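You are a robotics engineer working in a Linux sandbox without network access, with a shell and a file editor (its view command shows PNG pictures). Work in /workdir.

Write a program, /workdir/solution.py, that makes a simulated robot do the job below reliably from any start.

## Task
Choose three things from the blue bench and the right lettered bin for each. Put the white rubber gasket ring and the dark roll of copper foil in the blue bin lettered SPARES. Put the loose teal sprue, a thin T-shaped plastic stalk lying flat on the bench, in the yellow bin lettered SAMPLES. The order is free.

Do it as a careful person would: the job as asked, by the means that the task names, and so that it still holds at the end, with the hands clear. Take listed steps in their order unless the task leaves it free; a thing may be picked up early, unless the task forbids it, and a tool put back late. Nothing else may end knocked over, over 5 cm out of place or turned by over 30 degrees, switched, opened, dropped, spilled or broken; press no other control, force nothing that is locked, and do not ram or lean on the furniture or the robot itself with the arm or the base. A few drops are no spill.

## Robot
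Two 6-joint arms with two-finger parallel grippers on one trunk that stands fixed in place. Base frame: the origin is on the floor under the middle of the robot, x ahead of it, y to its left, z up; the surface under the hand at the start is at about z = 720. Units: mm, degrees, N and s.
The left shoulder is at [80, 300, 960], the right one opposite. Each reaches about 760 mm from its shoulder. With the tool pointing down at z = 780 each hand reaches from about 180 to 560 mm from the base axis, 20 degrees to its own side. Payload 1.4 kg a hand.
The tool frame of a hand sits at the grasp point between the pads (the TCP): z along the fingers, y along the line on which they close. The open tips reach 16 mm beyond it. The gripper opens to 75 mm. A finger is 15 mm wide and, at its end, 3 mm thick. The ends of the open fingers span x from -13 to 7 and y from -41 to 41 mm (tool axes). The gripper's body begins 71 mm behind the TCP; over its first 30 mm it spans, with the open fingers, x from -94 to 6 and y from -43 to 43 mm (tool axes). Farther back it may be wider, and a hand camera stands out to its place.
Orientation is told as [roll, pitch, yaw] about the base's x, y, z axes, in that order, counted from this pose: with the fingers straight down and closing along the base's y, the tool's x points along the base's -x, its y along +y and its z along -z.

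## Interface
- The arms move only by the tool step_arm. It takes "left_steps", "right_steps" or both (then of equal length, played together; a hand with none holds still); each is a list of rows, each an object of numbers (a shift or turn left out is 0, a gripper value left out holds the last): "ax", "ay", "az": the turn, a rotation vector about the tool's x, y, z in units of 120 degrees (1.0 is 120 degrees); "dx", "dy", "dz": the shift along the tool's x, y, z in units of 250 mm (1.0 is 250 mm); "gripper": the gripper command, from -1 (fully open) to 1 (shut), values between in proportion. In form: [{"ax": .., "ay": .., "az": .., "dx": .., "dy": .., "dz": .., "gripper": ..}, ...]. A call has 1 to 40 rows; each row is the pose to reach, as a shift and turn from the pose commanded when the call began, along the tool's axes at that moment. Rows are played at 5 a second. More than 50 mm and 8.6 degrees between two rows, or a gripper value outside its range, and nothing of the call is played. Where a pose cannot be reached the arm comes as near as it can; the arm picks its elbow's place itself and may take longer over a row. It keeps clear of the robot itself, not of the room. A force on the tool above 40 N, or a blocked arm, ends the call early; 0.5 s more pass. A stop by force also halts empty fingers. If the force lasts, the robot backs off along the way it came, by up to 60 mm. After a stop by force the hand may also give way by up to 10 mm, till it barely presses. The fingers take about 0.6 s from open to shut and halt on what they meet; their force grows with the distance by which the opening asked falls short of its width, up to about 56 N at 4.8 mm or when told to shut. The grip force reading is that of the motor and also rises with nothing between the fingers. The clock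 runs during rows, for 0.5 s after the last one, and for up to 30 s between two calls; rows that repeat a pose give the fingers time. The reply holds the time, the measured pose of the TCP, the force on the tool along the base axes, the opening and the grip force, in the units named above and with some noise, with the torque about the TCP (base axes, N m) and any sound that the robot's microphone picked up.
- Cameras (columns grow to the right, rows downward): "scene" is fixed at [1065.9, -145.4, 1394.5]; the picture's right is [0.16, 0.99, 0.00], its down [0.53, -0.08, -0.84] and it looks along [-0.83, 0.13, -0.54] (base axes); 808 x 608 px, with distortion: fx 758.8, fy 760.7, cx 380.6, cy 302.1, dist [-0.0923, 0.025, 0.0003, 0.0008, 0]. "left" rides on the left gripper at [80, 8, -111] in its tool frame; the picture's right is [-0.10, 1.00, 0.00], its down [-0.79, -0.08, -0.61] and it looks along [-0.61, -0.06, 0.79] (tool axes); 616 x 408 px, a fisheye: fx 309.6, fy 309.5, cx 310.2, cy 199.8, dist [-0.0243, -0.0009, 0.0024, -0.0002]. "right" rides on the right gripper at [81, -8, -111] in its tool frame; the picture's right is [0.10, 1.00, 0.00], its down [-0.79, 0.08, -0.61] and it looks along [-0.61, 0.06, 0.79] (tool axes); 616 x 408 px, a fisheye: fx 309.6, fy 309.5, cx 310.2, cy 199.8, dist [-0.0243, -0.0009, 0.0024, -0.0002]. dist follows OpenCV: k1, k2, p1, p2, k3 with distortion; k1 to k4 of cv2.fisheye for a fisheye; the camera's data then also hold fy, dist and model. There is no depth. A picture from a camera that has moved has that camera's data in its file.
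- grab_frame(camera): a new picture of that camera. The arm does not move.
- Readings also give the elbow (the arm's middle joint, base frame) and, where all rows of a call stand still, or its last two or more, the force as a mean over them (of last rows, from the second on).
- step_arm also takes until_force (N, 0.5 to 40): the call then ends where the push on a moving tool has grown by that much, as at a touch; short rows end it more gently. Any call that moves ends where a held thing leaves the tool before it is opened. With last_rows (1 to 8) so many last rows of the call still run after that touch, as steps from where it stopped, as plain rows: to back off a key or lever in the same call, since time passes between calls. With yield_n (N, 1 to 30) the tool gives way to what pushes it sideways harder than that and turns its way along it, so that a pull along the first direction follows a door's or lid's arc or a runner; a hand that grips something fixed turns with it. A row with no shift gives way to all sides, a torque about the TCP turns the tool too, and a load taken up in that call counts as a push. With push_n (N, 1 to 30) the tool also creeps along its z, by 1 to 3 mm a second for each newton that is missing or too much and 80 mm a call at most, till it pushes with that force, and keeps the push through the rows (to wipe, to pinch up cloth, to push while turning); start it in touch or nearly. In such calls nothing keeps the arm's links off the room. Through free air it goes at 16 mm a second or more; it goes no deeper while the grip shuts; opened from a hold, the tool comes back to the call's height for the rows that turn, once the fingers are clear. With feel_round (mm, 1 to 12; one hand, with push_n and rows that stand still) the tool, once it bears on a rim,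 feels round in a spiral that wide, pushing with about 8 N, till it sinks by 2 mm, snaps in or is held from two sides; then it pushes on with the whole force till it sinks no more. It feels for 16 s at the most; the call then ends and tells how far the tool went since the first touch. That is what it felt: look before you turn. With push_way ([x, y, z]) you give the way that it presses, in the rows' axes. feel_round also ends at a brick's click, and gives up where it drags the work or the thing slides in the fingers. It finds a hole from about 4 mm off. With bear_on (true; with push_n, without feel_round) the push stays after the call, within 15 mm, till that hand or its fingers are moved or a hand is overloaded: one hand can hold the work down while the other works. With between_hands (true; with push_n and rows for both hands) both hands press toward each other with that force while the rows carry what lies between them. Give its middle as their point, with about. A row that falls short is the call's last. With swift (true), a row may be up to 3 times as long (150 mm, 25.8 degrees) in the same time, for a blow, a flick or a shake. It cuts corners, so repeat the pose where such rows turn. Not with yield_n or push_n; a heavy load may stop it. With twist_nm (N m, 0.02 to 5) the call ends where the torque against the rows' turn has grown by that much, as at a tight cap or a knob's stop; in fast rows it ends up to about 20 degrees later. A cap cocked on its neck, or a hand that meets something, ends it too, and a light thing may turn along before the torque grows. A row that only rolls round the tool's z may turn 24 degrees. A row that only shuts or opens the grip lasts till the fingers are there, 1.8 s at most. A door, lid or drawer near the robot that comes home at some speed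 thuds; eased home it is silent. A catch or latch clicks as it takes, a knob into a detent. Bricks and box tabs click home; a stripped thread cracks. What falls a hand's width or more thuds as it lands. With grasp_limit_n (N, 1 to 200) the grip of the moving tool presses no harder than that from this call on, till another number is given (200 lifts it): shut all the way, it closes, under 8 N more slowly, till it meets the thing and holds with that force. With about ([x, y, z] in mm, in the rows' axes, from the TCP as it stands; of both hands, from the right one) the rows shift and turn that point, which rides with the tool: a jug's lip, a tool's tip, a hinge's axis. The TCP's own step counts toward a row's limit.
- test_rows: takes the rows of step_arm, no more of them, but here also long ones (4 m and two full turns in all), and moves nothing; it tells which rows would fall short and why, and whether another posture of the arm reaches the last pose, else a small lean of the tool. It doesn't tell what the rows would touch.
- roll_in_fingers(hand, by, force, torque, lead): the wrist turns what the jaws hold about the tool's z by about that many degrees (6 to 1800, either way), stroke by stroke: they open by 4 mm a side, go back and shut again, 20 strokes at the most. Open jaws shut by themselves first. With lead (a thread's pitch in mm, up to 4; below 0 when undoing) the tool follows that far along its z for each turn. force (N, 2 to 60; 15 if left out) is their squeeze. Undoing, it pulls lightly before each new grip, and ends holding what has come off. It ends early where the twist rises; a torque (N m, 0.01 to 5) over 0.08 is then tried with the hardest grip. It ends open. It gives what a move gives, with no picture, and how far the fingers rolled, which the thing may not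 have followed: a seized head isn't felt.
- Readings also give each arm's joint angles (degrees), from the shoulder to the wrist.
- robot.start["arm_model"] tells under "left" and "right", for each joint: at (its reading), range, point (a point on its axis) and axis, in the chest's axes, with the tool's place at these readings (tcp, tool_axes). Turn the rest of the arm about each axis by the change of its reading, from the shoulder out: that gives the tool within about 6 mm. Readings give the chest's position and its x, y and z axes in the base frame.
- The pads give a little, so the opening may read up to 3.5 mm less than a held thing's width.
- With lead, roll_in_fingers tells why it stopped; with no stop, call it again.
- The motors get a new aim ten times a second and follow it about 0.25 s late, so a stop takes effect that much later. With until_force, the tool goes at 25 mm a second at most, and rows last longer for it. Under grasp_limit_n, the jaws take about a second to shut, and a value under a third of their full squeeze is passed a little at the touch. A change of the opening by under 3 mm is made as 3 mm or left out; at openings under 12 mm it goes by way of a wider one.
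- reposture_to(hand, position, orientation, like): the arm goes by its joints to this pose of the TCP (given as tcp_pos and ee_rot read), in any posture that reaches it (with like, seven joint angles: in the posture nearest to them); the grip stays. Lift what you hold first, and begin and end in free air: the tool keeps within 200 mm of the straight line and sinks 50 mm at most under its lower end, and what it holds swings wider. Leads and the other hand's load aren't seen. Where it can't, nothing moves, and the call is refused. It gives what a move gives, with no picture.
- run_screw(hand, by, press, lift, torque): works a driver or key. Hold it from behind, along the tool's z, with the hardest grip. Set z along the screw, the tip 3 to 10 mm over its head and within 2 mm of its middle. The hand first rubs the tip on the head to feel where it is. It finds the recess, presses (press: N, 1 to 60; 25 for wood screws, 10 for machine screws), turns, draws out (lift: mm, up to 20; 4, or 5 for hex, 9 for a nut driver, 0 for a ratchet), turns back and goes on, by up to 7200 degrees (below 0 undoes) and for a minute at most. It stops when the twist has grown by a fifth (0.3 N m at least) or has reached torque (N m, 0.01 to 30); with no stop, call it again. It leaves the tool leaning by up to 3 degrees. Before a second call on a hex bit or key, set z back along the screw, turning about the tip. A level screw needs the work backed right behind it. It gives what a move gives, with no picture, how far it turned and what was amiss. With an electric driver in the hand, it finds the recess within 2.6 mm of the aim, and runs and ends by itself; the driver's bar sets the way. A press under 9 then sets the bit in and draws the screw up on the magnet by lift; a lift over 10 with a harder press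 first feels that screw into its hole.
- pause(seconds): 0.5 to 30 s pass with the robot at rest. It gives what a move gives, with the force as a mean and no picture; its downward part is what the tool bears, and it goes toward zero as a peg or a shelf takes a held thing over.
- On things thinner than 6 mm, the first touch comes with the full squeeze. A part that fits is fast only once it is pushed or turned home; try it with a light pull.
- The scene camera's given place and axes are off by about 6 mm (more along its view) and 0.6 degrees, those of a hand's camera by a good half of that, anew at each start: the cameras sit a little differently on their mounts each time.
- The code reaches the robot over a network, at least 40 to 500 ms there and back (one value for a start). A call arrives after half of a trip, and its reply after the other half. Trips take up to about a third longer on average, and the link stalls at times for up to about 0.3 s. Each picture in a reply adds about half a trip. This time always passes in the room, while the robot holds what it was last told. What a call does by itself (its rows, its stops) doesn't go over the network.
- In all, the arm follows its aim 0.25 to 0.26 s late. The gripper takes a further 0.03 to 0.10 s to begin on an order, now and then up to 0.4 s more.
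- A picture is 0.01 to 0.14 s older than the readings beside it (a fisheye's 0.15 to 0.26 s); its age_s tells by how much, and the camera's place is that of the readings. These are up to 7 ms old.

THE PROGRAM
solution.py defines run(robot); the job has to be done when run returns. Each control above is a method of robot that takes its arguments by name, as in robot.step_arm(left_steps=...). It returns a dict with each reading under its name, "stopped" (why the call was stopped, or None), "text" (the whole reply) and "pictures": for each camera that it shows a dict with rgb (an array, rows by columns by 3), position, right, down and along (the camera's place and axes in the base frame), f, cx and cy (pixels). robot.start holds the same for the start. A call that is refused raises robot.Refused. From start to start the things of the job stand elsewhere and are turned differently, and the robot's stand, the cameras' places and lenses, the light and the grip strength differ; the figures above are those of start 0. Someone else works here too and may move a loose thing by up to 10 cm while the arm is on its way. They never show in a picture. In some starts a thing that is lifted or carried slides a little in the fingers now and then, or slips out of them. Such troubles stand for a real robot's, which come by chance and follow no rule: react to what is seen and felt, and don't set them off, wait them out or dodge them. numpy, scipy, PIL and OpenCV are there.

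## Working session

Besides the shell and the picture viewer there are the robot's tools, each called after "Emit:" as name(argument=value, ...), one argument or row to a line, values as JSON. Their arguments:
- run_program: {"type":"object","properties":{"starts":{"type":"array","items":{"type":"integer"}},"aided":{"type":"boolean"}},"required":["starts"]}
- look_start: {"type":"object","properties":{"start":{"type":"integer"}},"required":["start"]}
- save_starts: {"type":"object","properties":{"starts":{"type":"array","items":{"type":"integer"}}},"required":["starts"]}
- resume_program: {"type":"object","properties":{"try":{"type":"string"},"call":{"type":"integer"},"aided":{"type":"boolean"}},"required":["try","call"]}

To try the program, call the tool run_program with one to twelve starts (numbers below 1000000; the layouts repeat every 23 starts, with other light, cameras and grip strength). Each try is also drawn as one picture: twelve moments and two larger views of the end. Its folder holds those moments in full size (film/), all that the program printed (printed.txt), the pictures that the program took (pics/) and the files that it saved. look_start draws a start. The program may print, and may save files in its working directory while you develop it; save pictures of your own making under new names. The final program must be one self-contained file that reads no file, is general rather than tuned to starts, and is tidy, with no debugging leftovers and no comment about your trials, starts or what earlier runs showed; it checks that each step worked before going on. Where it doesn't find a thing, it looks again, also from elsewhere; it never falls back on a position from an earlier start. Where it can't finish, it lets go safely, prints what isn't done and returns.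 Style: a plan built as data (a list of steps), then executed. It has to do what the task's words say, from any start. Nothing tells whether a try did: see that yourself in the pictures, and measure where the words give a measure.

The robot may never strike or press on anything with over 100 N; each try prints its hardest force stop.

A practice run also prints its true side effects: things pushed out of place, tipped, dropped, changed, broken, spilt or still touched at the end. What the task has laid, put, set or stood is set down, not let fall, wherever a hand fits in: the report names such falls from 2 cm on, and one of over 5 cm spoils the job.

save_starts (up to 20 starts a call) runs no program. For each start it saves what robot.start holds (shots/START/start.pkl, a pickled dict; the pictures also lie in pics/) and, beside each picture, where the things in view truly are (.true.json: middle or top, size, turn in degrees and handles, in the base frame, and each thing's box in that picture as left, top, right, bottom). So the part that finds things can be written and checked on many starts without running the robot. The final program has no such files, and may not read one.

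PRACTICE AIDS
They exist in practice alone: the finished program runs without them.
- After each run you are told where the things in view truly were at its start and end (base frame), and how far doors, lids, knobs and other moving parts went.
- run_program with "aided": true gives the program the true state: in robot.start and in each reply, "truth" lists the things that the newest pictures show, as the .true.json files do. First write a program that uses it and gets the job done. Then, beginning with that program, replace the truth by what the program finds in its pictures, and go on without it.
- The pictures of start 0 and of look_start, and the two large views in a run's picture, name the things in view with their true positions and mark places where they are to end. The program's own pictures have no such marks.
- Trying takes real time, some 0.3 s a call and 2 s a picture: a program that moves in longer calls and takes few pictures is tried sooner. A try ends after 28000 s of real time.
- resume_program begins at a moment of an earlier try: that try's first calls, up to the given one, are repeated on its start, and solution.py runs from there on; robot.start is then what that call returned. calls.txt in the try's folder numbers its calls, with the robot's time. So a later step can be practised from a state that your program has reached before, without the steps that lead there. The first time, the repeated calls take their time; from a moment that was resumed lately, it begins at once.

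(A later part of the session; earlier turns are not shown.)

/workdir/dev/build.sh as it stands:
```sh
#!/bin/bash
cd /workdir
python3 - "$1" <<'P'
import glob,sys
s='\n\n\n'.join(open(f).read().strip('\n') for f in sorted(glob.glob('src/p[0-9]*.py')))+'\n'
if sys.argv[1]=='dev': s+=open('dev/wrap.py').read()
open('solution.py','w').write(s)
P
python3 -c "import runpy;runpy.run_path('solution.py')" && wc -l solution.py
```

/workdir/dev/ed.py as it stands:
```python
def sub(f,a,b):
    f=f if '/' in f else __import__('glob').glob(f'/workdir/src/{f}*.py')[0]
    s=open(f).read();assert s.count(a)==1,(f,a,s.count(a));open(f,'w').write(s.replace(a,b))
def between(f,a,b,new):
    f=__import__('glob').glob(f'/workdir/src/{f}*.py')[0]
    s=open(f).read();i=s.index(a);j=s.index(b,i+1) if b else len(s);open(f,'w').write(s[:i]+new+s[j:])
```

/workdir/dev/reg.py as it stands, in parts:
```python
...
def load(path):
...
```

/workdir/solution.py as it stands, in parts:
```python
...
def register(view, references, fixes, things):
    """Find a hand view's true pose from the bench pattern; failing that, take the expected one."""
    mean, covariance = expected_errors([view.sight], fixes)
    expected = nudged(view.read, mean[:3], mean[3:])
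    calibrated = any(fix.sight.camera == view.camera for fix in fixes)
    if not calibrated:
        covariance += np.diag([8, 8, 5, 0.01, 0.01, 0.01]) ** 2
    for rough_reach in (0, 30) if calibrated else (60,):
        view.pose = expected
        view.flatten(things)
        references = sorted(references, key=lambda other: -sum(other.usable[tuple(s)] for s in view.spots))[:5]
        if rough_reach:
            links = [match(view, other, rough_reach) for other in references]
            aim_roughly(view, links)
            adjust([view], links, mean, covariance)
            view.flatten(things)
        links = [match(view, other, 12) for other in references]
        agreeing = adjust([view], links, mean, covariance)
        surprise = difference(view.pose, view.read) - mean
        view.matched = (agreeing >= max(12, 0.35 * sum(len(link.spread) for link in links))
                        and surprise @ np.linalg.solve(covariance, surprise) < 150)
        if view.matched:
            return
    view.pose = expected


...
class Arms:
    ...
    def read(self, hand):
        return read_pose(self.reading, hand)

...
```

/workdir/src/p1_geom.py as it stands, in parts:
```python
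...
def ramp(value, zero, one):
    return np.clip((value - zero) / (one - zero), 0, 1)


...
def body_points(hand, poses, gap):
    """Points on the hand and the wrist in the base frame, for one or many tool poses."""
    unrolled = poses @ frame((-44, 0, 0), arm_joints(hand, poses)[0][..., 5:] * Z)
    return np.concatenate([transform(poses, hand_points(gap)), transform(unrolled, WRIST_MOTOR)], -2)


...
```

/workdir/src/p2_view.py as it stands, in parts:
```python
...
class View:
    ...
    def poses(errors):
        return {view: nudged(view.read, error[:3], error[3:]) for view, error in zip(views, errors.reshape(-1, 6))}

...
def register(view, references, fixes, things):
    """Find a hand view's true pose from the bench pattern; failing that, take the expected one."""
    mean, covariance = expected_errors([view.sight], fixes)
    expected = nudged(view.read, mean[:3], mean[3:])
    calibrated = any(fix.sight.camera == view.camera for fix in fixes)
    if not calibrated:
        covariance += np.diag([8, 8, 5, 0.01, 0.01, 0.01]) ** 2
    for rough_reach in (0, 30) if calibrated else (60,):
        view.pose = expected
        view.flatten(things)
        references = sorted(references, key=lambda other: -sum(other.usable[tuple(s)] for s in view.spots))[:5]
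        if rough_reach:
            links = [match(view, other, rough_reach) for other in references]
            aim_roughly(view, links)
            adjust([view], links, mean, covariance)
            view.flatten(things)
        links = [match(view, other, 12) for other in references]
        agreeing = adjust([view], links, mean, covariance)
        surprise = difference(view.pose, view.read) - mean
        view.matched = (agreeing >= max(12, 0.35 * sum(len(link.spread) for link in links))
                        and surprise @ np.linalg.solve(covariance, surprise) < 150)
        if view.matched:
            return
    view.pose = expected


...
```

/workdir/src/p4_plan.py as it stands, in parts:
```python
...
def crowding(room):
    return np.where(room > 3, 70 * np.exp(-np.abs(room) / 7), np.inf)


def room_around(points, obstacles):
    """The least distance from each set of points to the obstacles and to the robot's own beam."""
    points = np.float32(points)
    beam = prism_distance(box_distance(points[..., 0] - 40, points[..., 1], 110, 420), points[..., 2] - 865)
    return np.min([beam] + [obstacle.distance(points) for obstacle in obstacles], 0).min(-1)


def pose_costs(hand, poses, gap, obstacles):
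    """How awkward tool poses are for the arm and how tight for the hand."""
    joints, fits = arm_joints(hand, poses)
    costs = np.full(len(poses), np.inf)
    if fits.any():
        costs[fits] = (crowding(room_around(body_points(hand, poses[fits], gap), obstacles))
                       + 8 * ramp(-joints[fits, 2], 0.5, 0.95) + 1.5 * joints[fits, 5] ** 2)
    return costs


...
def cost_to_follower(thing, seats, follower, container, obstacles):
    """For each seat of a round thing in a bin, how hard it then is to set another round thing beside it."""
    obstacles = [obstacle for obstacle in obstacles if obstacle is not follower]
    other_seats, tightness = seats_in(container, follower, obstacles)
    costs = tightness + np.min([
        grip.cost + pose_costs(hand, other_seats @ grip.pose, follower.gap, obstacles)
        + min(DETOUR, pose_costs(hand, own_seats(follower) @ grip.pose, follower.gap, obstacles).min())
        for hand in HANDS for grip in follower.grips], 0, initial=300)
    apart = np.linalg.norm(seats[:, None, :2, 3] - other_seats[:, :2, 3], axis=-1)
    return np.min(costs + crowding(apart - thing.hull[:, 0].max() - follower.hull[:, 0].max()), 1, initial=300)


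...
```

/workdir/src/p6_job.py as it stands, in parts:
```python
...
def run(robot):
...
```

Emit:
run_program(
  starts=[212,213,217,218,219,220,221,222,223],
  aided=true,
)

```text
start 212: the program ran to its end; ended at 22 s after 17 calls; force stops 0; side effects: none; picture: runs/009_start212/film.png
truly, at the start (base frame, mm): gasket ring middle [405.0, 315.0, 723.0]; spares bin middle [474.0, 152.0, 782.0], turned 62.0 degrees; roll of copper foil middle [535.0, -66.0, 762.0], turned 9.0 degrees; plastic sprue middle [389.0, -117.0, 723.0], turned -90.0 degrees; sample bin middle [479.0, -333.0, 782.0], turned 144.0 degrees; gasket pick middle [657.0, -302.0, 728.0], turned -86.0 degrees; white rag middle [645.0, -88.0, 724.0], its own corners [[658.0, -6.0, 728.0], [702.0, -151.0, 722.0], [618.0, -160.0, 724.0], [583.0, -38.0, 723.0]], 91% lying open; gasket tray middle [715.0, -530.0, 731.0], turned -90.0 degrees
truly, at the end (base frame, mm): gasket ring middle [405.0, 315.0, 723.0]; spares bin middle [474.0, 152.0, 782.0], turned 62.0 degrees; roll of copper foil middle [535.0, -66.0, 762.0], turned 9.0 degrees; plastic sprue middle [389.0, -117.0, 723.0], turned -90.0 degrees; sample bin middle [479.0, -333.0, 782.0], turned 144.0 degrees; gasket pick middle [657.0, -302.0, 728.0], turned -86.0 degrees; gasket tray middle [715.0, -530.0, 731.0], turned -90.0 degrees; white rag middle [645.0, -88.0, 724.0], its own corners [[658.0, -6.0, 728.0], [702.0, -151.0, 722.0], [618.0, -160.0, 724.0], [583.0, -38.0, 723.0]], 91% lying open; power switch of the foil press middle [834.0, -445.0, 785.0], turned to 90.0 degrees (shut 0.0, open 90.0); heat switch of the foil press middle [834.0, -515.0, 785.0], turned to 90.0 degrees (shut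 0.0, open 90.0)
truly, parts that move: power switch of the foil press turns from 0 (shut) to 90 (open) degrees: 90 at the start, 90 to 90 on the way, 90 at the end; heat switch of the foil press turns from 0 (shut) to 90 (open) degrees: 90 at the start, 90 to 90 on the way, 90 at the end
Traceback (most recent call last):
  File "solution.py", line 1463, in run
    try: _run(_Spy(robot))
         ~~~~^^^^^^^^^^^^^
  File "solution.py", line 1394, in run
    getattr(job, step.action)(*(job.things[name] for name in step[1:] if name))
    ~~~~~~~~~~~~~~~~~~~~~~~~~^^^^^^^^^^^^^^^^^^^^^^^^^^^^^^^^^^^^^^^^^^^^^^^^^^
  File "solution.py", line 1423, in g
    r = f(self, *a, **k); after(self, r, *a, **k); return r
  File "solution.py", line 1338, in survey
    self.references += [view] * view.matched
                       ~~~~~~~^~~~~~~~~~~~~~
TypeError: can't multiply sequence by non-int of type 'numpy.bool'

start 213: the program ran to its end; ended at 18 s after 16 calls; force stops 0; side effects: none; picture: runs/009_start213/film.png
truly, at the start (base frame, mm): gasket ring middle [355.0, 365.0, 723.0]; spares bin middle [465.0, 187.0, 782.0], turned 110.0 degrees; roll of copper foil middle [450.0, 20.0, 762.0], turned -169.0 degrees; plastic sprue middle [339.0, -67.0, 723.0], turned -90.0 degrees; sample bin middle [420.0, -368.0, 782.0], turned -20.0 degrees; gasket pick middle [607.0, -252.0, 728.0], turned -86.0 degrees; gasket tray middle [665.0, -480.0, 731.0], turned -90.0 degrees; white rag middle [595.0, -38.0, 724.0], its own corners [[608.0, 44.0, 728.0], [652.0, -101.0, 722.0], [568.0, -110.0, 724.0], [533.0, 12.0, 723.0]], 91% lying open; power switch of the foil press middle [784.0, -395.0, 785.0], turned to 90.0 degrees (shut 0.0, open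 90.0); heat switch of the foil press middle [784.0, -465.0, 785.0], turned to 90.0 degrees (shut 0.0, open 90.0)
truly, at the end (base frame, mm): gasket ring middle [355.0, 365.0, 723.0]; spares bin middle [465.0, 187.0, 782.0], turned 110.0 degrees; roll of copper foil middle [450.0, 20.0, 762.0], turned -169.0 degrees; plastic sprue middle [339.0, -67.0, 723.0], turned -90.0 degrees; sample bin middle [420.0, -368.0, 782.0], turned -20.0 degrees; gasket tray middle [665.0, -480.0, 731.0], turned -90.0 degrees; white rag middle [595.0, -38.0, 724.0], its own corners [[608.0, 44.0, 728.0], [652.0, -101.0, 722.0], [568.0, -110.0, 724.0], [533.0, 12.0, 723.0]], 91% lying open; gasket pick middle [607.0, -252.0, 728.0], turned -86.0 degrees; power switch of the foil press middle [784.0, -395.0, 785.0], turned to 90.0 degrees (shut 0.0, open 90.0); heat switch of the foil press middle [784.0, -465.0, 785.0], turned to 90.0 degrees (shut 0.0, open 90.0); dwell switch of the foil press middle [784.0, -535.0, 785.0], turned to 0.0 degrees (shut 0.0, open 90.0); pliers middle [672.0, -683.0, 728.0], turned 5.0 degrees; heated die of the foil press middle [830.0, 88.0, 977.0], slid to -0.0 (shut 0.0, open 56.0); stamp button of the foil press middle [788.0, -605.0, 785.0], slid to -0.0 (shut 0.0, open 6.0)
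truly, parts that move: power switch of the foil press turns from 0 (shut) to 90 (open) degrees: 90 at the start, 90 to 90 on the way, 90 at the end; heat switch of the foil press turns from 0 (shut) to 90 (open) degrees: 90 at the start, 90 to 90 on the way, 90 at the end; heated die of the foil press slides from 0 (shut) to 56 (open) mm: -0 at the start, -0 to -0 on the way, -0 at the end; dwell switch of the foil press turns from 0 (shut) to 90 (open) degrees: 0 at the start, 0 to 0 on the way, 0 at the end; stamp button of the foil press slides from 0 (shut) to 6 (open) mm: -0 at the start, -0 to -0 on the way, -0 at the end
Traceback (most recent call last):
  File "solution.py", line 1463, in run
    try: _run(_Spy(robot))
         ~~~~^^^^^^^^^^^^^
  File "solution.py", line 1394, in run
    getattr(job, step.action)(*(job.things[name] for name in step[1:] if name))
    ~~~~~~~~~~~~~~~~~~~~~~~~~^^^^^^^^^^^^^^^^^^^^^^^^^^^^^^^^^^^^^^^^^^^^^^^^^^
  File "solution.py", line 1423, in g
    r = f(self, *a, **k); after(self, r, *a, **k); return r
  File "solution.py", line 1338, in survey
    self.references += [view] * view.matched
                       ~~~~~~~^~~~~~~~~~~~~~
TypeError: can't multiply sequence by non-int of type 'numpy.bool'

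start 217: the program ran to its end; ended at 22 s after 18 calls; force stops 0; side effects: none; picture: runs/009_start217/film.png
truly, at the start (base frame, mm): gasket ring middle [405.0, 365.0, 723.0]; spares bin middle [464.0, 162.0, 782.0], turned -83.0 degrees; roll of copper foil middle [432.0, 6.0, 762.0], turned 79.0 degrees; plastic sprue middle [389.0, -67.0, 723.0], turned -90.0 degrees; sample bin middle [459.0, -232.0, 782.0], turned 90.0 degrees; gasket pick middle [657.0, -252.0, 728.0], turned -86.0 degrees; white rag middle [645.0, -38.0, 724.0], its own corners [[658.0, 44.0, 728.0], [702.0, -101.0, 722.0], [618.0, -110.0, 724.0], [583.0, 12.0, 723.0]], 91% lying open; gasket tray middle [715.0, -480.0, 731.0], turned -90.0 degrees
truly, at the end (base frame, mm): gasket ring middle [405.0, 365.0, 723.0]; spares bin middle [464.0, 162.0, 782.0], turned -83.0 degrees; roll of copper foil middle [432.0, 6.0, 762.0], turned 79.0 degrees; plastic sprue middle [389.0, -67.0, 723.0], turned -90.0 degrees; sample bin middle [459.0, -232.0, 782.0], turned 90.0 degrees; gasket pick middle [657.0, -252.0, 728.0], turned -86.0 degrees; white rag middle [645.0, -38.0, 724.0], its own corners [[658.0, 44.0, 728.0], [702.0, -101.0, 722.0], [618.0, -110.0, 724.0], [583.0, 12.0, 723.0]], 91% lying open; gasket tray middle [715.0, -480.0, 731.0], turned -90.0 degrees; power switch of the foil press middle [834.0, -395.0, 785.0], turned to 90.0 degrees (shut 0.0, open 90.0); heat switch of the foil press middle [834.0, -465.0, 785.0], turned to 90.0 degrees (shut 0.0, open 90.0); dwell switch of the foil press middle [834.0, -535.0, 785.0], turned to 0.0 degrees (shut 0.0, open 90.0); pliers middle [722.0, -683.0, 728.0], turned 5.0 degrees
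truly, parts that move: power switch of the foil press turns from 0 (shut) to 90 (open) degrees: 90 at the start, 90 to 90 on the way, 90 at the end; heat switch of the foil press turns from 0 (shut) to 90 (open) degrees: 90 at the start, 90 to 90 on the way, 90 at the end; dwell switch of the foil press turns from 0 (shut) to 90 (open) degrees: 0 at the start, 0 to 0 on the way, 0 at the end
Traceback (most recent call last):
  File "solution.py", line 1463, in run
    try: _run(_Spy(robot))
         ~~~~^^^^^^^^^^^^^
  File "solution.py", line 1394, in run
    getattr(job, step.action)(*(job.things[name] for name in step[1:] if name))
    ~~~~~~~~~~~~~~~~~~~~~~~~~^^^^^^^^^^^^^^^^^^^^^^^^^^^^^^^^^^^^^^^^^^^^^^^^^^
  File "solution.py", line 1423, in g
    r = f(self, *a, **k); after(self, r, *a, **k); return r
  File "solution.py", line 1338, in survey
    self.references += [view] * view.matched
                       ~~~~~~~^~~~~~~~~~~~~~
TypeError: can't multiply sequence by non-int of type 'numpy.bool'

start 218: the program ran to its end; ended at 22 s after 17 calls; force stops 0; side effects: none; picture: runs/009_start218/film.png
truly, at the start (base frame, mm): gasket ring middle [405.0, 315.0, 723.0]; spares bin middle [476.0, 103.0, 782.0], turned 96.0 degrees; roll of copper foil middle [537.0, -38.0, 762.0], turned 161.0 degrees; plastic sprue middle [389.0, -118.0, 723.0], turned -90.0 degrees; sample bin middle [497.0, -358.0, 782.0], turned -20.0 degrees
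truly, at the end (base frame, mm): gasket ring middle [405.0, 315.0, 723.0]; spares bin middle [476.0, 103.0, 782.0], turned 96.0 degrees; roll of copper foil middle [537.0, -38.0, 762.0], turned 161.0 degrees; plastic sprue middle [389.0, -118.0, 723.0], turned -90.0 degrees; sample bin middle [497.0, -358.0, 782.0], turned -20.0 degrees; gasket pick middle [656.0, -302.0, 728.0], turned -86.0 degrees; gasket tray middle [715.0, -530.0, 731.0], turned -90.0 degrees; white rag middle [645.0, -88.0, 724.0], its own corners [[658.0, -6.0, 728.0], [701.0, -151.0, 722.0], [618.0, -161.0, 724.0], [583.0, -38.0, 723.0]], 91% lying open; power switch of the foil press middle [834.0, -445.0, 785.0], turned to 90.0 degrees (shut 0.0, open 90.0); heat switch of the foil press middle [834.0, -515.0, 785.0], turned to 90.0 degrees (shut 0.0, open 90.0)
truly, parts that move: power switch of the foil press turns from 0 (shut) to 90 (open) degrees: 90 at the start, 90 to 90 on the way, 90 at the end; heat switch of the foil press turns from 0 (shut) to 90 (open) degrees: 90 at the start, 90 to 90 on the way, 90 at the end
Traceback (most recent call last):
  File "solution.py", line 1463, in run
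    try: _run(_Spy(robot))
         ~~~~^^^^^^^^^^^^^
  File "solution.py", line 1394, in run
    getattr(job, step.action)(*(job.things[name] for name in step[1:] if name))
    ~~~~~~~~~~~~~~~~~~~~~~~~~^^^^^^^^^^^^^^^^^^^^^^^^^^^^^^^^^^^^^^^^^^^^^^^^^^
  File "solution.py", line 1423, in g
    r = f(self, *a, **k); after(self, r, *a, **k); return r
  File "solution.py", line 1338, in survey
    self.references += [view] * view.matched
                       ~~~~~~~^~~~~~~~~~~~~~
TypeError: can't multiply sequence by non-int of type 'numpy.bool'

start 219: the program ran to its end; ended at 21 s after 17 calls; force stops 0; side effects: none; picture: runs/009_start219/film.png
truly, at the start (base frame, mm): gasket ring middle [455.0, 415.0, 723.0]; spares bin middle [500.0, 245.0, 782.0], turned 72.0 degrees; roll of copper foil middle [563.0, -16.0, 762.0], turned 93.0 degrees; plastic sprue middle [439.0, -17.0, 723.0], turned -90.0 degrees; sample bin middle [467.0, -261.0, 782.0], turned -172.0 degrees; gasket pick middle [707.0, -202.0, 728.0], turned -86.0 degrees; gasket tray middle [765.0, -430.0, 731.0], turned -90.0 degrees
truly, at the end (base frame, mm): gasket ring middle [455.0, 415.0, 723.0]; spares bin middle [500.0, 245.0, 782.0], turned 72.0 degrees; roll of copper foil middle [563.0, -16.0, 762.0], turned 93.0 degrees; plastic sprue middle [439.0, -17.0, 723.0], turned -90.0 degrees; sample bin middle [467.0, -261.0, 782.0], turned -172.0 degrees; white rag middle [695.0, 12.0, 724.0], its own corners [[708.0, 94.0, 728.0], [752.0, -51.0, 722.0], [668.0, -60.0, 724.0], [633.0, 62.0, 723.0]], 91% lying open; gasket tray middle [765.0, -430.0, 731.0], turned -90.0 degrees; gasket pick middle [707.0, -202.0, 728.0], turned -86.0 degrees
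Traceback (most recent call last):
  File "solution.py", line 1463, in run
    try: _run(_Spy(robot))
         ~~~~^^^^^^^^^^^^^
  File "solution.py", line 1394, in run
    getattr(job, step.action)(*(job.things[name] for name in step[1:] if name))
    ~~~~~~~~~~~~~~~~~~~~~~~~~^^^^^^^^^^^^^^^^^^^^^^^^^^^^^^^^^^^^^^^^^^^^^^^^^^
  File "solution.py", line 1423, in g
    r = f(self, *a, **k); after(self, r, *a, **k); return r
  File "solution.py", line 1338, in survey
    self.references += [view] * view.matched
                       ~~~~~~~^~~~~~~~~~~~~~
TypeError: can't multiply sequence by non-int of type 'numpy.bool'

start 220: the program ran to its end; ended at 20 s after 17 calls; force stops 0; side effects: none; picture: runs/009_start220/film.png
truly, at the start (base frame, mm): gasket ring middle [405.0, 315.0, 723.0]; spares bin middle [526.0, 181.0, 782.0], turned -174.0 degrees; roll of copper foil middle [506.0, -95.0, 762.0], turned 19.0 degrees; plastic sprue middle [389.0, -117.0, 723.0], turned -90.0 degrees; sample bin middle [478.0, -277.0, 782.0], turned -79.0 degrees; gasket pick middle [657.0, -302.0, 728.0], turned -86.0 degrees; white rag middle [645.0, -88.0, 724.0], its own corners [[658.0, -6.0, 728.0], [702.0, -151.0, 722.0], [618.0, -160.0, 724.0], [583.0, -38.0, 723.0]], 91% lying open; gasket tray middle [715.0, -530.0, 731.0], turned -90.0 degrees
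truly, at the end (base frame, mm): gasket ring middle [405.0, 315.0, 723.0]; spares bin middle [526.0, 181.0, 782.0], turned -174.0 degrees; roll of copper foil middle [506.0, -95.0, 762.0], turned 19.0 degrees; plastic sprue middle [389.0, -117.0, 723.0], turned -90.0 degrees; sample bin middle [478.0, -277.0, 782.0], turned -79.0 degrees; gasket pick middle [657.0, -302.0, 728.0], turned -86.0 degrees; gasket tray middle [715.0, -530.0, 731.0], turned -90.0 degrees; white rag middle [645.0, -88.0, 724.0], its own corners [[658.0, -6.0, 728.0], [702.0, -151.0, 722.0], [618.0, -160.0, 724.0], [583.0, -38.0, 723.0]], 91% lying open; power switch of the foil press middle [834.0, -445.0, 785.0], turned to 90.0 degrees (shut 0.0, open 90.0); heat switch of the foil press middle [834.0, -515.0, 785.0], turned to 90.0 degrees (shut 0.0, open 90.0)
truly, parts that move: power switch of the foil press turns from 0 (shut) to 90 (open) degrees: 90 at the start, 90 to 90 on the way, 90 at the end; heat switch of the foil press turns from 0 (shut) to 90 (open) degrees: 90 at the start, 90 to 90 on the way, 90 at the end
Traceback (most recent call last):
  File "solution.py", line 1463, in run
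    try: _run(_Spy(robot))
         ~~~~^^^^^^^^^^^^^
  File "solution.py", line 1394, in run
    getattr(job, step.action)(*(job.things[name] for name in step[1:] if name))
    ~~~~~~~~~~~~~~~~~~~~~~~~~^^^^^^^^^^^^^^^^^^^^^^^^^^^^^^^^^^^^^^^^^^^^^^^^^^
  File "solution.py", line 1423, in g
    r = f(self, *a, **k); after(self, r, *a, **k); return r
  File "solution.py", line 1338, in survey
    self.references += [view] * view.matched
                       ~~~~~~~^~~~~~~~~~~~~~
TypeError: can't multiply sequence by non-int of type 'numpy.bool'

start 221: the program ran to its end; ended at 21 s after 17 calls; force stops 0; side effects: none; picture: runs/009_start221/film.png
truly, at the start (base frame, mm): gasket ring middle [405.0, 315.0, 723.0]; spares bin middle [565.0, 170.0, 782.0], turned 76.0 degrees; roll of copper foil middle [527.0, -70.0, 762.0], turned 165.0 degrees; plastic sprue middle [389.0, -117.0, 723.0], turned -90.0 degrees; sample bin middle [446.0, -326.0, 782.0], turned -70.0 degrees; gasket pick middle [657.0, -302.0, 728.0], turned -86.0 degrees; white rag middle [645.0, -88.0, 724.0], its own corners [[658.0, -6.0, 728.0], [702.0, -151.0, 722.0], [618.0, -160.0, 724.0], [583.0, -38.0, 723.0]], 91% lying open; gasket tray middle [715.0, -530.0, 731.0], turned -90.0 degrees
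truly, at the end (base frame, mm): gasket ring middle [405.0, 315.0, 723.0]; spares bin middle [565.0, 170.0, 782.0], turned 76.0 degrees; roll of copper foil middle [527.0, -70.0, 762.0], turned 165.0 degrees; plastic sprue middle [389.0, -117.0, 723.0], turned -90.0 degrees; sample bin middle [446.0, -326.0, 782.0], turned -70.0 degrees; gasket pick middle [657.0, -302.0, 728.0], turned -86.0 degrees; gasket tray middle [715.0, -530.0, 731.0], turned -90.0 degrees; white rag middle [645.0, -88.0, 724.0], its own corners [[658.0, -6.0, 728.0], [702.0, -151.0, 722.0], [618.0, -160.0, 724.0], [583.0, -38.0, 723.0]], 91% lying open; power switch of the foil press middle [834.0, -445.0, 785.0], turned to 90.0 degrees (shut 0.0, open 90.0); heat switch of the foil press middle [834.0, -515.0, 785.0], turned to 90.0 degrees (shut 0.0, open 90.0)
truly, parts that move: heat switch of the foil press turns from 0 (shut) to 90 (open) degrees: 90 at the start, 90 to 90 on the way, 90 at the end; power switch of the foil press turns from 0 (shut) to 90 (open) degrees: 90 at the start, 90 to 90 on the way, 90 at the end
Traceback (most recent call last):
  File "solution.py", line 1463, in run
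    try: _run(_Spy(robot))
         ~~~~^^^^^^^^^^^^^
  File "solution.py", line 1394, in run
    getattr(job, step.action)(*(job.things[name] for name in step[1:] if name))
    ~~~~~~~~~~~~~~~~~~~~~~~~~^^^^^^^^^^^^^^^^^^^^^^^^^^^^^^^^^^^^^^^^^^^^^^^^^^
  File "solution.py", line 1423, in g
    r = f(self, *a, **k); after(self, r, *a, **k); return r
  File "solution.py", line 1338, in survey
    self.references += [view] * view.matched
                       ~~~~~~~^~~~~~~~~~~~~~
TypeError: can't multiply sequence by non-int of type 'numpy.bool'

start 222: the program ran to its end; ended at 21 s after 18 calls; force stops 0; side effects: none; picture: runs/009_start222/film.png
truly, at the start (base frame, mm): gasket ring middle [405.0, 365.0, 723.0]; spares bin middle [461.0, 241.0, 782.0], turned -98.0 degrees; roll of copper foil middle [526.0, 1.0, 762.0], turned -45.0 degrees; plastic sprue middle [389.0, -67.0, 723.0], turned -90.0 degrees; sample bin middle [417.0, -246.0, 782.0], turned -174.0 degrees; gasket pick middle [657.0, -252.0, 728.0], turned -86.0 degrees; white rag middle [645.0, -38.0, 724.0], its own corners [[658.0, 44.0, 728.0], [702.0, -101.0, 722.0], [618.0, -110.0, 724.0], [583.0, 12.0, 723.0]], 91% lying open; gasket tray middle [715.0, -480.0, 731.0], turned -90.0 degrees
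truly, at the end (base frame, mm): gasket ring middle [405.0, 365.0, 723.0]; spares bin middle [461.0, 241.0, 782.0], turned -98.0 degrees; roll of copper foil middle [526.0, 1.0, 762.0], turned -45.0 degrees; plastic sprue middle [389.0, -67.0, 723.0], turned -90.0 degrees; sample bin middle [417.0, -246.0, 782.0], turned -174.0 degrees; gasket pick middle [657.0, -252.0, 728.0], turned -86.0 degrees; white rag middle [645.0, -38.0, 724.0], its own corners [[658.0, 44.0, 728.0], [702.0, -101.0, 722.0], [618.0, -110.0, 724.0], [583.0, 12.0, 723.0]], 91% lying open; gasket tray middle [715.0, -480.0, 731.0], turned -90.0 degrees; power switch of the foil press middle [834.0, -395.0, 785.0], turned to 90.0 degrees (shut 0.0, open 90.0); heat switch of the foil press middle [834.0, -465.0, 785.0], turned to 90.0 degrees (shut 0.0, open 90.0); dwell switch of the foil press middle [834.0, -535.0, 785.0], turned to 0.0 degrees (shut 0.0, open 90.0); pliers middle [722.0, -683.0, 728.0], turned 5.0 degrees
truly, parts that move: power switch of the foil press turns from 0 (shut) to 90 (open) degrees: 90 at the start, 90 to 90 on the way, 90 at the end; heat switch of the foil press turns from 0 (shut) to 90 (open) degrees: 90 at the start, 90 to 90 on the way, 90 at the end; dwell switch of the foil press turns from 0 (shut) to 90 (open) degrees: 0 at the start, 0 to 0 on the way, 0 at the end
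Traceback (most recent call last):
  File "solution.py", line 1463, in run
    try: _run(_Spy(robot))
         ~~~~^^^^^^^^^^^^^
  File "solution.py", line 1394, in run
    getattr(job, step.action)(*(job.things[name] for name in step[1:] if name))
    ~~~~~~~~~~~~~~~~~~~~~~~~~^^^^^^^^^^^^^^^^^^^^^^^^^^^^^^^^^^^^^^^^^^^^^^^^^^
  File "solution.py", line 1423, in g
    r = f(self, *a, **k); after(self, r, *a, **k); return r
  File "solution.py", line 1338, in survey
    self.references += [view] * view.matched
                       ~~~~~~~^~~~~~~~~~~~~~
TypeError: can't multiply sequence by non-int of type 'numpy.bool'

start 223: the program ran to its end; ended at 22 s after 17 calls; force stops 0; side effects: none; picture: runs/009_start223/film.png
truly, at the start (base frame, mm): gasket ring middle [405.0, 315.0, 723.0]; spares bin middle [517.0, 186.0, 782.0], turned -179.0 degrees; roll of copper foil middle [530.0, -111.0, 762.0], turned 77.0 degrees; plastic sprue middle [389.0, -117.0, 723.0], turned -90.0 degrees; sample bin middle [499.0, -279.0, 782.0], turned -91.0 degrees; gasket pick middle [657.0, -302.0, 728.0], turned -86.0 degrees; white rag middle [645.0, -88.0, 724.0], its own corners [[658.0, -6.0, 728.0], [702.0, -151.0, 722.0], [618.0, -160.0, 724.0], [583.0, -38.0, 723.0]], 91% lying open; gasket tray middle [715.0, -530.0, 731.0], turned -90.0 degrees
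truly, at the end (base frame, mm): gasket ring middle [405.0, 315.0, 723.0]; spares bin middle [517.0, 186.0, 782.0], turned -179.0 degrees; roll of copper foil middle [530.0, -111.0, 762.0], turned 77.0 degrees; plastic sprue middle [389.0, -117.0, 723.0], turned -90.0 degrees; sample bin middle [499.0, -279.0, 782.0], turned -91.0 degrees; gasket pick middle [657.0, -302.0, 728.0], turned -86.0 degrees; gasket tray middle [715.0, -530.0, 731.0], turned -90.0 degrees; white rag middle [645.0, -88.0, 724.0], its own corners [[658.0, -6.0, 728.0], [702.0, -151.0, 722.0], [618.0, -160.0, 724.0], [583.0, -38.0, 723.0]], 91% lying open; power switch of the foil press middle [834.0, -445.0, 785.0], turned to 90.0 degrees (shut 0.0, open 90.0); heat switch of the foil press middle [834.0, -515.0, 785.0], turned to 90.0 degrees (shut 0.0, open 90.0)
truly, parts that move: power switch of the foil press turns from 0 (shut) to 90 (open) degrees: 90 at the start, 90 to 90 on the way, 90 at the end; heat switch of the foil press turns from 0 (shut) to 90 (open) degrees: 90 at the start, 90 to 90 on the way, 90 at the end
Traceback (most recent call last):
  File "solution.py", line 1463, in run
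    try: _run(_Spy(robot))
         ~~~~^^^^^^^^^^^^^
  File "solution.py", line 1394, in run
    getattr(job, step.action)(*(job.things[name] for name in step[1:] if name))
    ~~~~~~~~~~~~~~~~~~~~~~~~~^^^^^^^^^^^^^^^^^^^^^^^^^^^^^^^^^^^^^^^^^^^^^^^^^^
  File "solution.py", line 1423, in g
    r = f(self, *a, **k); after(self, r, *a, **k); return r
  File "solution.py", line 1338, in survey
    self.references += [view] * view.matched
                       ~~~~~~~^~~~~~~~~~~~~~
TypeError: can't multiply sequence by non-int of type 'numpy.bool'
```

```bash
cd /workdir && python3 - <<'E'
import sys;sys.path.insert(0,'dev')
from ed import *
sub('p6','''                self.references += [view] * view.matched
''','''                if view.matched:
                    self.references.append(view)
''')
E
dev/build.sh dev; cat > dev/replay.py <<'E'
# replay.py folder : run solution.py against the logged replies of a try, till the calls part ways
import sys,pickle,runpy,os
d=os.path.abspath(sys.argv[1]);L=pickle.load(open(d+'/log.pkl','rb'))
class End(BaseException): pass
class R:
    start=L[0][2]
    class Refused(Exception): pass
    i=0
    def __getattr__(s,name):
        def call(**k):
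            R.i+=1
            if R.i>=len(L) or L[R.i][0]!=name or k.get('camera')!=L[R.i][1].get('camera'): raise End()
            return L[R.i][2]
        return call
S=runpy.run_path('/workdir/solution.py');os.makedirs('/tmp/rp'+d[-3:],exist_ok=True);os.chdir('/tmp/rp'+d[-3:])
try: S['run'](R())
except End: pass
sys.stdout=sys.__stdout__
print(open('out.txt').read());import resource;print('MB',resource.getrusage(0).ru_maxrss//1024, 'cpu', resource.getrusage(0).ru_utime)
E
for s in 213 218; do timeout 250 python3 dev/replay.py runs/009_start$s | grep -E "view|SURVEY|search|PLAN|MB|Error|File" | cut -c1-120 > /tmp/r$s.txt & done; wait; cat /tmp/r213.txt /tmp/r218.txt
```

```text
1467 solution.py
 17   view left ok surprise at tcp [-6.2 23.   7.7  3.2 -0.1  0.1] chi 18
 17   view right ok surprise at tcp [-4.8 26.8  7.9  3.  -4.6 -1.8] chi 65
 17   view left ok surprise at tcp [-13.2  13.3   8.8  -0.3   2.3  -0. ] chi 35
 17   view right ok surprise at tcp [ 3.2 -7.   2.8 -2.8 -5.5 -1.5] chi 38
 17   view left ok surprise at tcp [-7.7 22.1  9.   1.7  2.   0.1] chi 19
 17   view right ok surprise at tcp [ 0.5 20.5  6.4  2.7 -4.7 -1.8] chi 48
 17   view left ok surprise at tcp [-2.1 22.5  5.9  3.   1.3  0. ] chi 14
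 17   view right ok surprise at tcp [ 6.3  7.6  3.3 -0.4 -5.6 -1.4] chi 52
 17   view left ok surprise at tcp [-10.4  20.1   9.7   1.5   2.   -0.3] chi 28
 17   view right ok surprise at tcp [ 5.6  3.6  3.2 -0.5 -5.9 -1.4] chi 39
      search SAMPLES bin 11 0.84/5.97 [ 441.2 -358.6  720.    71.6]
      search SPARES bin 11 0.58/6.70 [ 468.1  196.9  720.  -159.1]
      search roll of copper foil 11 0.76/6.94 [457.9  30.5 720.    0. ]
      search gasket ring 11 0.96/6.25 [353.6 374.9 720.    0. ]
      search sprue 11 0.92/7.96 [351.6 -60.3 720.    1.6]
   SURVEY SAMPLES bin [21.2  9.4] 1.6
   SURVEY SPARES bin [3.1 9.9] 0.9
   SURVEY roll of copper foil [ 7.9 10.5] 
   SURVEY gasket ring [-1.4  9.9] 
   SURVEY sprue [12.6  6.7] 1.6
   PLAN gasket ring left cost 27 lean -20 tilt 0 from [363.6 347.6 737.8] to [437.  166.4 741.8] seat [417.9 188.3 724. 
MB 569 cpu 56.588626
 18   view left ok surprise at tcp [ 2.4 13.9  0.5  2.1  0.4 -2.8] chi 8
 18   view right ok surprise at tcp [-4.4 21.4  2.1  3.8 -2.5  1.6] chi 30
 18   view left ok surprise at tcp [ 3.2  1.3  1.  -1.   1.2 -3. ] chi 13
 18   view right ok surprise at tcp [-3.8  0.1  3.7 -0.7 -4.9  1.9] chi 52
 18   view left ok surprise at tcp [ 3.6  4.6  1.6  0.5  1.9 -2.8] chi 19
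 18   view right ok surprise at tcp [-3.4 12.4  4.   3.8 -3.   1.7] chi 38
 18   view left ok surprise at tcp [ 1.  12.5  0.1  2.1  0.8 -3.1] chi 10
 18   view right ok surprise at tcp [ 5.1  4.4  4.6  1.1 -3.1  2.1] chi 13
 18   view left ok surprise at tcp [ 1.6  7.7  2.7  0.5  1.6 -3.3] chi 16
 18   view right ok surprise at tcp [-1.1  6.6  3.6  1.2 -4.6  1.9] chi 38
      search SAMPLES bin 11 0.75/5.89 [ 511.9 -351.1  720.    71.4]
      search SPARES bin 11 0.69/6.96 [ 479.6  107.8  720.  -173.2]
      search roll of copper foil 11 0.72/5.81 [542.5 -31.9 720.    0. ]
      search gasket ring 11 0.94/6.75 [404.3 319.7 720.    0. ]
      search sprue 11 0.82/7.85 [ 398.9 -113.5  720.     1.3]
   SURVEY SAMPLES bin [14.9  6.9] 1.4
   SURVEY SPARES bin [3.6 4.8] 0.8
   SURVEY roll of copper foil [5.5 6.1] 
   SURVEY gasket ring [-0.7  4.7] 
   SURVEY sprue [9.9 4.5] 1.3
   PLAN gasket ring left cost 29 lean 20 tilt 0 from [390.7 346.1 736.4] to [531.8 123.1 740.4] seat [541.5  95.1 724.  
MB 569 cpu 56.767608
```

```bash
cd /workdir && python3 - <<'E'
import sys;sys.path.insert(0,'dev')
from ed import *
sub('p2','''        view.matched = (agreeing >= max(12, 0.35 * sum(len(link.spread) for link in links))
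                        and surprise @ np.linalg.solve(covariance, surprise) < 150)
''','''        credible = not calibrated or surprise @ np.linalg.solve(covariance, surprise) < 150
        view.matched = credible and agreeing >= max(12, 0.35 * sum(len(link.spread) for link in links))
''')
sub('p4','''    if fits.any():
        costs[fits] = (crowding(room_around(body_points(hand, poses[fits], gap), obstacles))
                       + 8 * ramp(-joints[fits, 2], 0.5, 0.95) + 1.5 * joints[fits, 5] ** 2)
''','''    for some in np.array_split(np.flatnonzero(fits), fits.sum() // 100 + 1) if fits.any() else ():
        costs[some] = (crowding(room_around(body_points(hand, poses[some], gap), obstacles))
                       + 8 * ramp(-joints[some, 2], 0.5, 0.95) + 1.5 * joints[some, 5] ** 2)
''')
sub('p4','''    apart = np.linalg.norm(seats[:, None, :2, 3] - other_seats[:, :2, 3], axis=-1)
    return np.min(costs + crowding(''','''    order = np.argsort(costs)
    spots, cheapest = np.unique(other_seats[order, :2, 3].round(), axis=0, return_index=True)
    apart, costs = np.linalg.norm(seats[:, None, :2, 3] - spots, axis=-1), costs[order[cheapest]]
    return np.min(costs + crowding(''')
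E
dev/build.sh dev; timeout 250 python3 dev/replay.py runs/009_start213 | grep -E "PLAN|MB|Error|File" | cut -c1-120; cat > /tmp/prof.py <<'E'
import sys,cProfile,pstats,runpy
sys.argv=['x','/workdir/runs/009_start213']
cProfile.run("runpy.run_path('/workdir/dev/replay.py')",'/tmp/prof')
E
timeout 280 python3 /tmp/prof.py >/dev/null; python3 -c "
import pstats;pstats.Stats('/tmp/prof').sort_stats('cumtime').print_stats(26)" | grep -E "solution|method|built" | cut -c1-130
```

```text
1469 solution.py
   PLAN gasket ring left cost 27 lean -20 tilt 0 from [363.6 347.6 737.8] to [437.  166.4 741.8] seat [417.9 188.3 724. 
MB 371 cpu 48.805193
    382/1    0.006    0.000   46.301   46.301 {built-in method builtins.exec}
        1    0.000    0.000   45.562   45.562 /workdir/solution.py:1459(run)
        1    0.000    0.000   45.561   45.561 /workdir/solution.py:1393(run)
      8/3    0.000    0.000   45.513   15.171 /workdir/solution.py:1425(g)
        1    0.001    0.001   39.227   39.227 /workdir/solution.py:1324(survey)
       10    0.001    0.000   17.411    1.741 /workdir/solution.py:1435(register)
       10    0.014    0.001   17.375    1.737 /workdir/solution.py:463(register)
        5    0.000    0.000   16.305    3.261 /workdir/solution.py:1117(recheck)
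        5    0.000    0.000   16.305    3.261 /workdir/solution.py:1445(search)
        5    0.001    0.000   16.303    3.261 /workdir/solution.py:762(search)
      135    1.321    0.010   15.398    0.114 /workdir/solution.py:348(match)
        5    0.172    0.034   12.106    2.421 /workdir/solution.py:727(likely_spots)
     1870    0.035    0.000   10.379    0.006 /workdir/solution.py:686(visible)
     4134    4.321    0.001    9.593    0.002 /workdir/solution.py:567(hides)
        1    0.000    0.000    6.332    6.332 /workdir/solution.py:1359(stow)
        1    0.000    0.000    6.284    6.284 /workdir/solution.py:1201(choose_transfer)
        1    0.000    0.000    6.284    6.284 /workdir/solution.py:1191(choose)
      282    0.042    0.000    5.382    0.019 /workdir/solution.py:813(pose_costs)
    38160    5.218    0.000    5.218    0.000 /workdir/solution.py:97(prism_distance)
       32    0.201    0.006    5.052    0.158 /workdir/solution.py:320(flatten)
```

```bash
cd /workdir && ls && wc -l src/* && cat dev/build.sh
```

```text
dev
o1
o2
pics
runs
shots
solution.py
src
start0
view
   44 src/p0_head.py
  145 src/p1_geom.py
  325 src/p2_view.py
  274 src/p3_things.py
  132 src/p4_plan.py
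  137 src/p5_arms.py
  343 src/p6_job.py
 1400 total
#!/bin/bash
cd /workdir
python3 - "$1" <<'P'
import glob,sys
s='\n\n\n'.join(open(f).read().strip('\n') for f in sorted(glob.glob('src/p[0-9]*.py')))+'\n'
if sys.argv[1]=='dev': s+=open('dev/wrap.py').read()
open('solution.py','w').write(s)
P
python3 -c "import runpy;runpy.run_path('solution.py')" && wc -l solution.py
```

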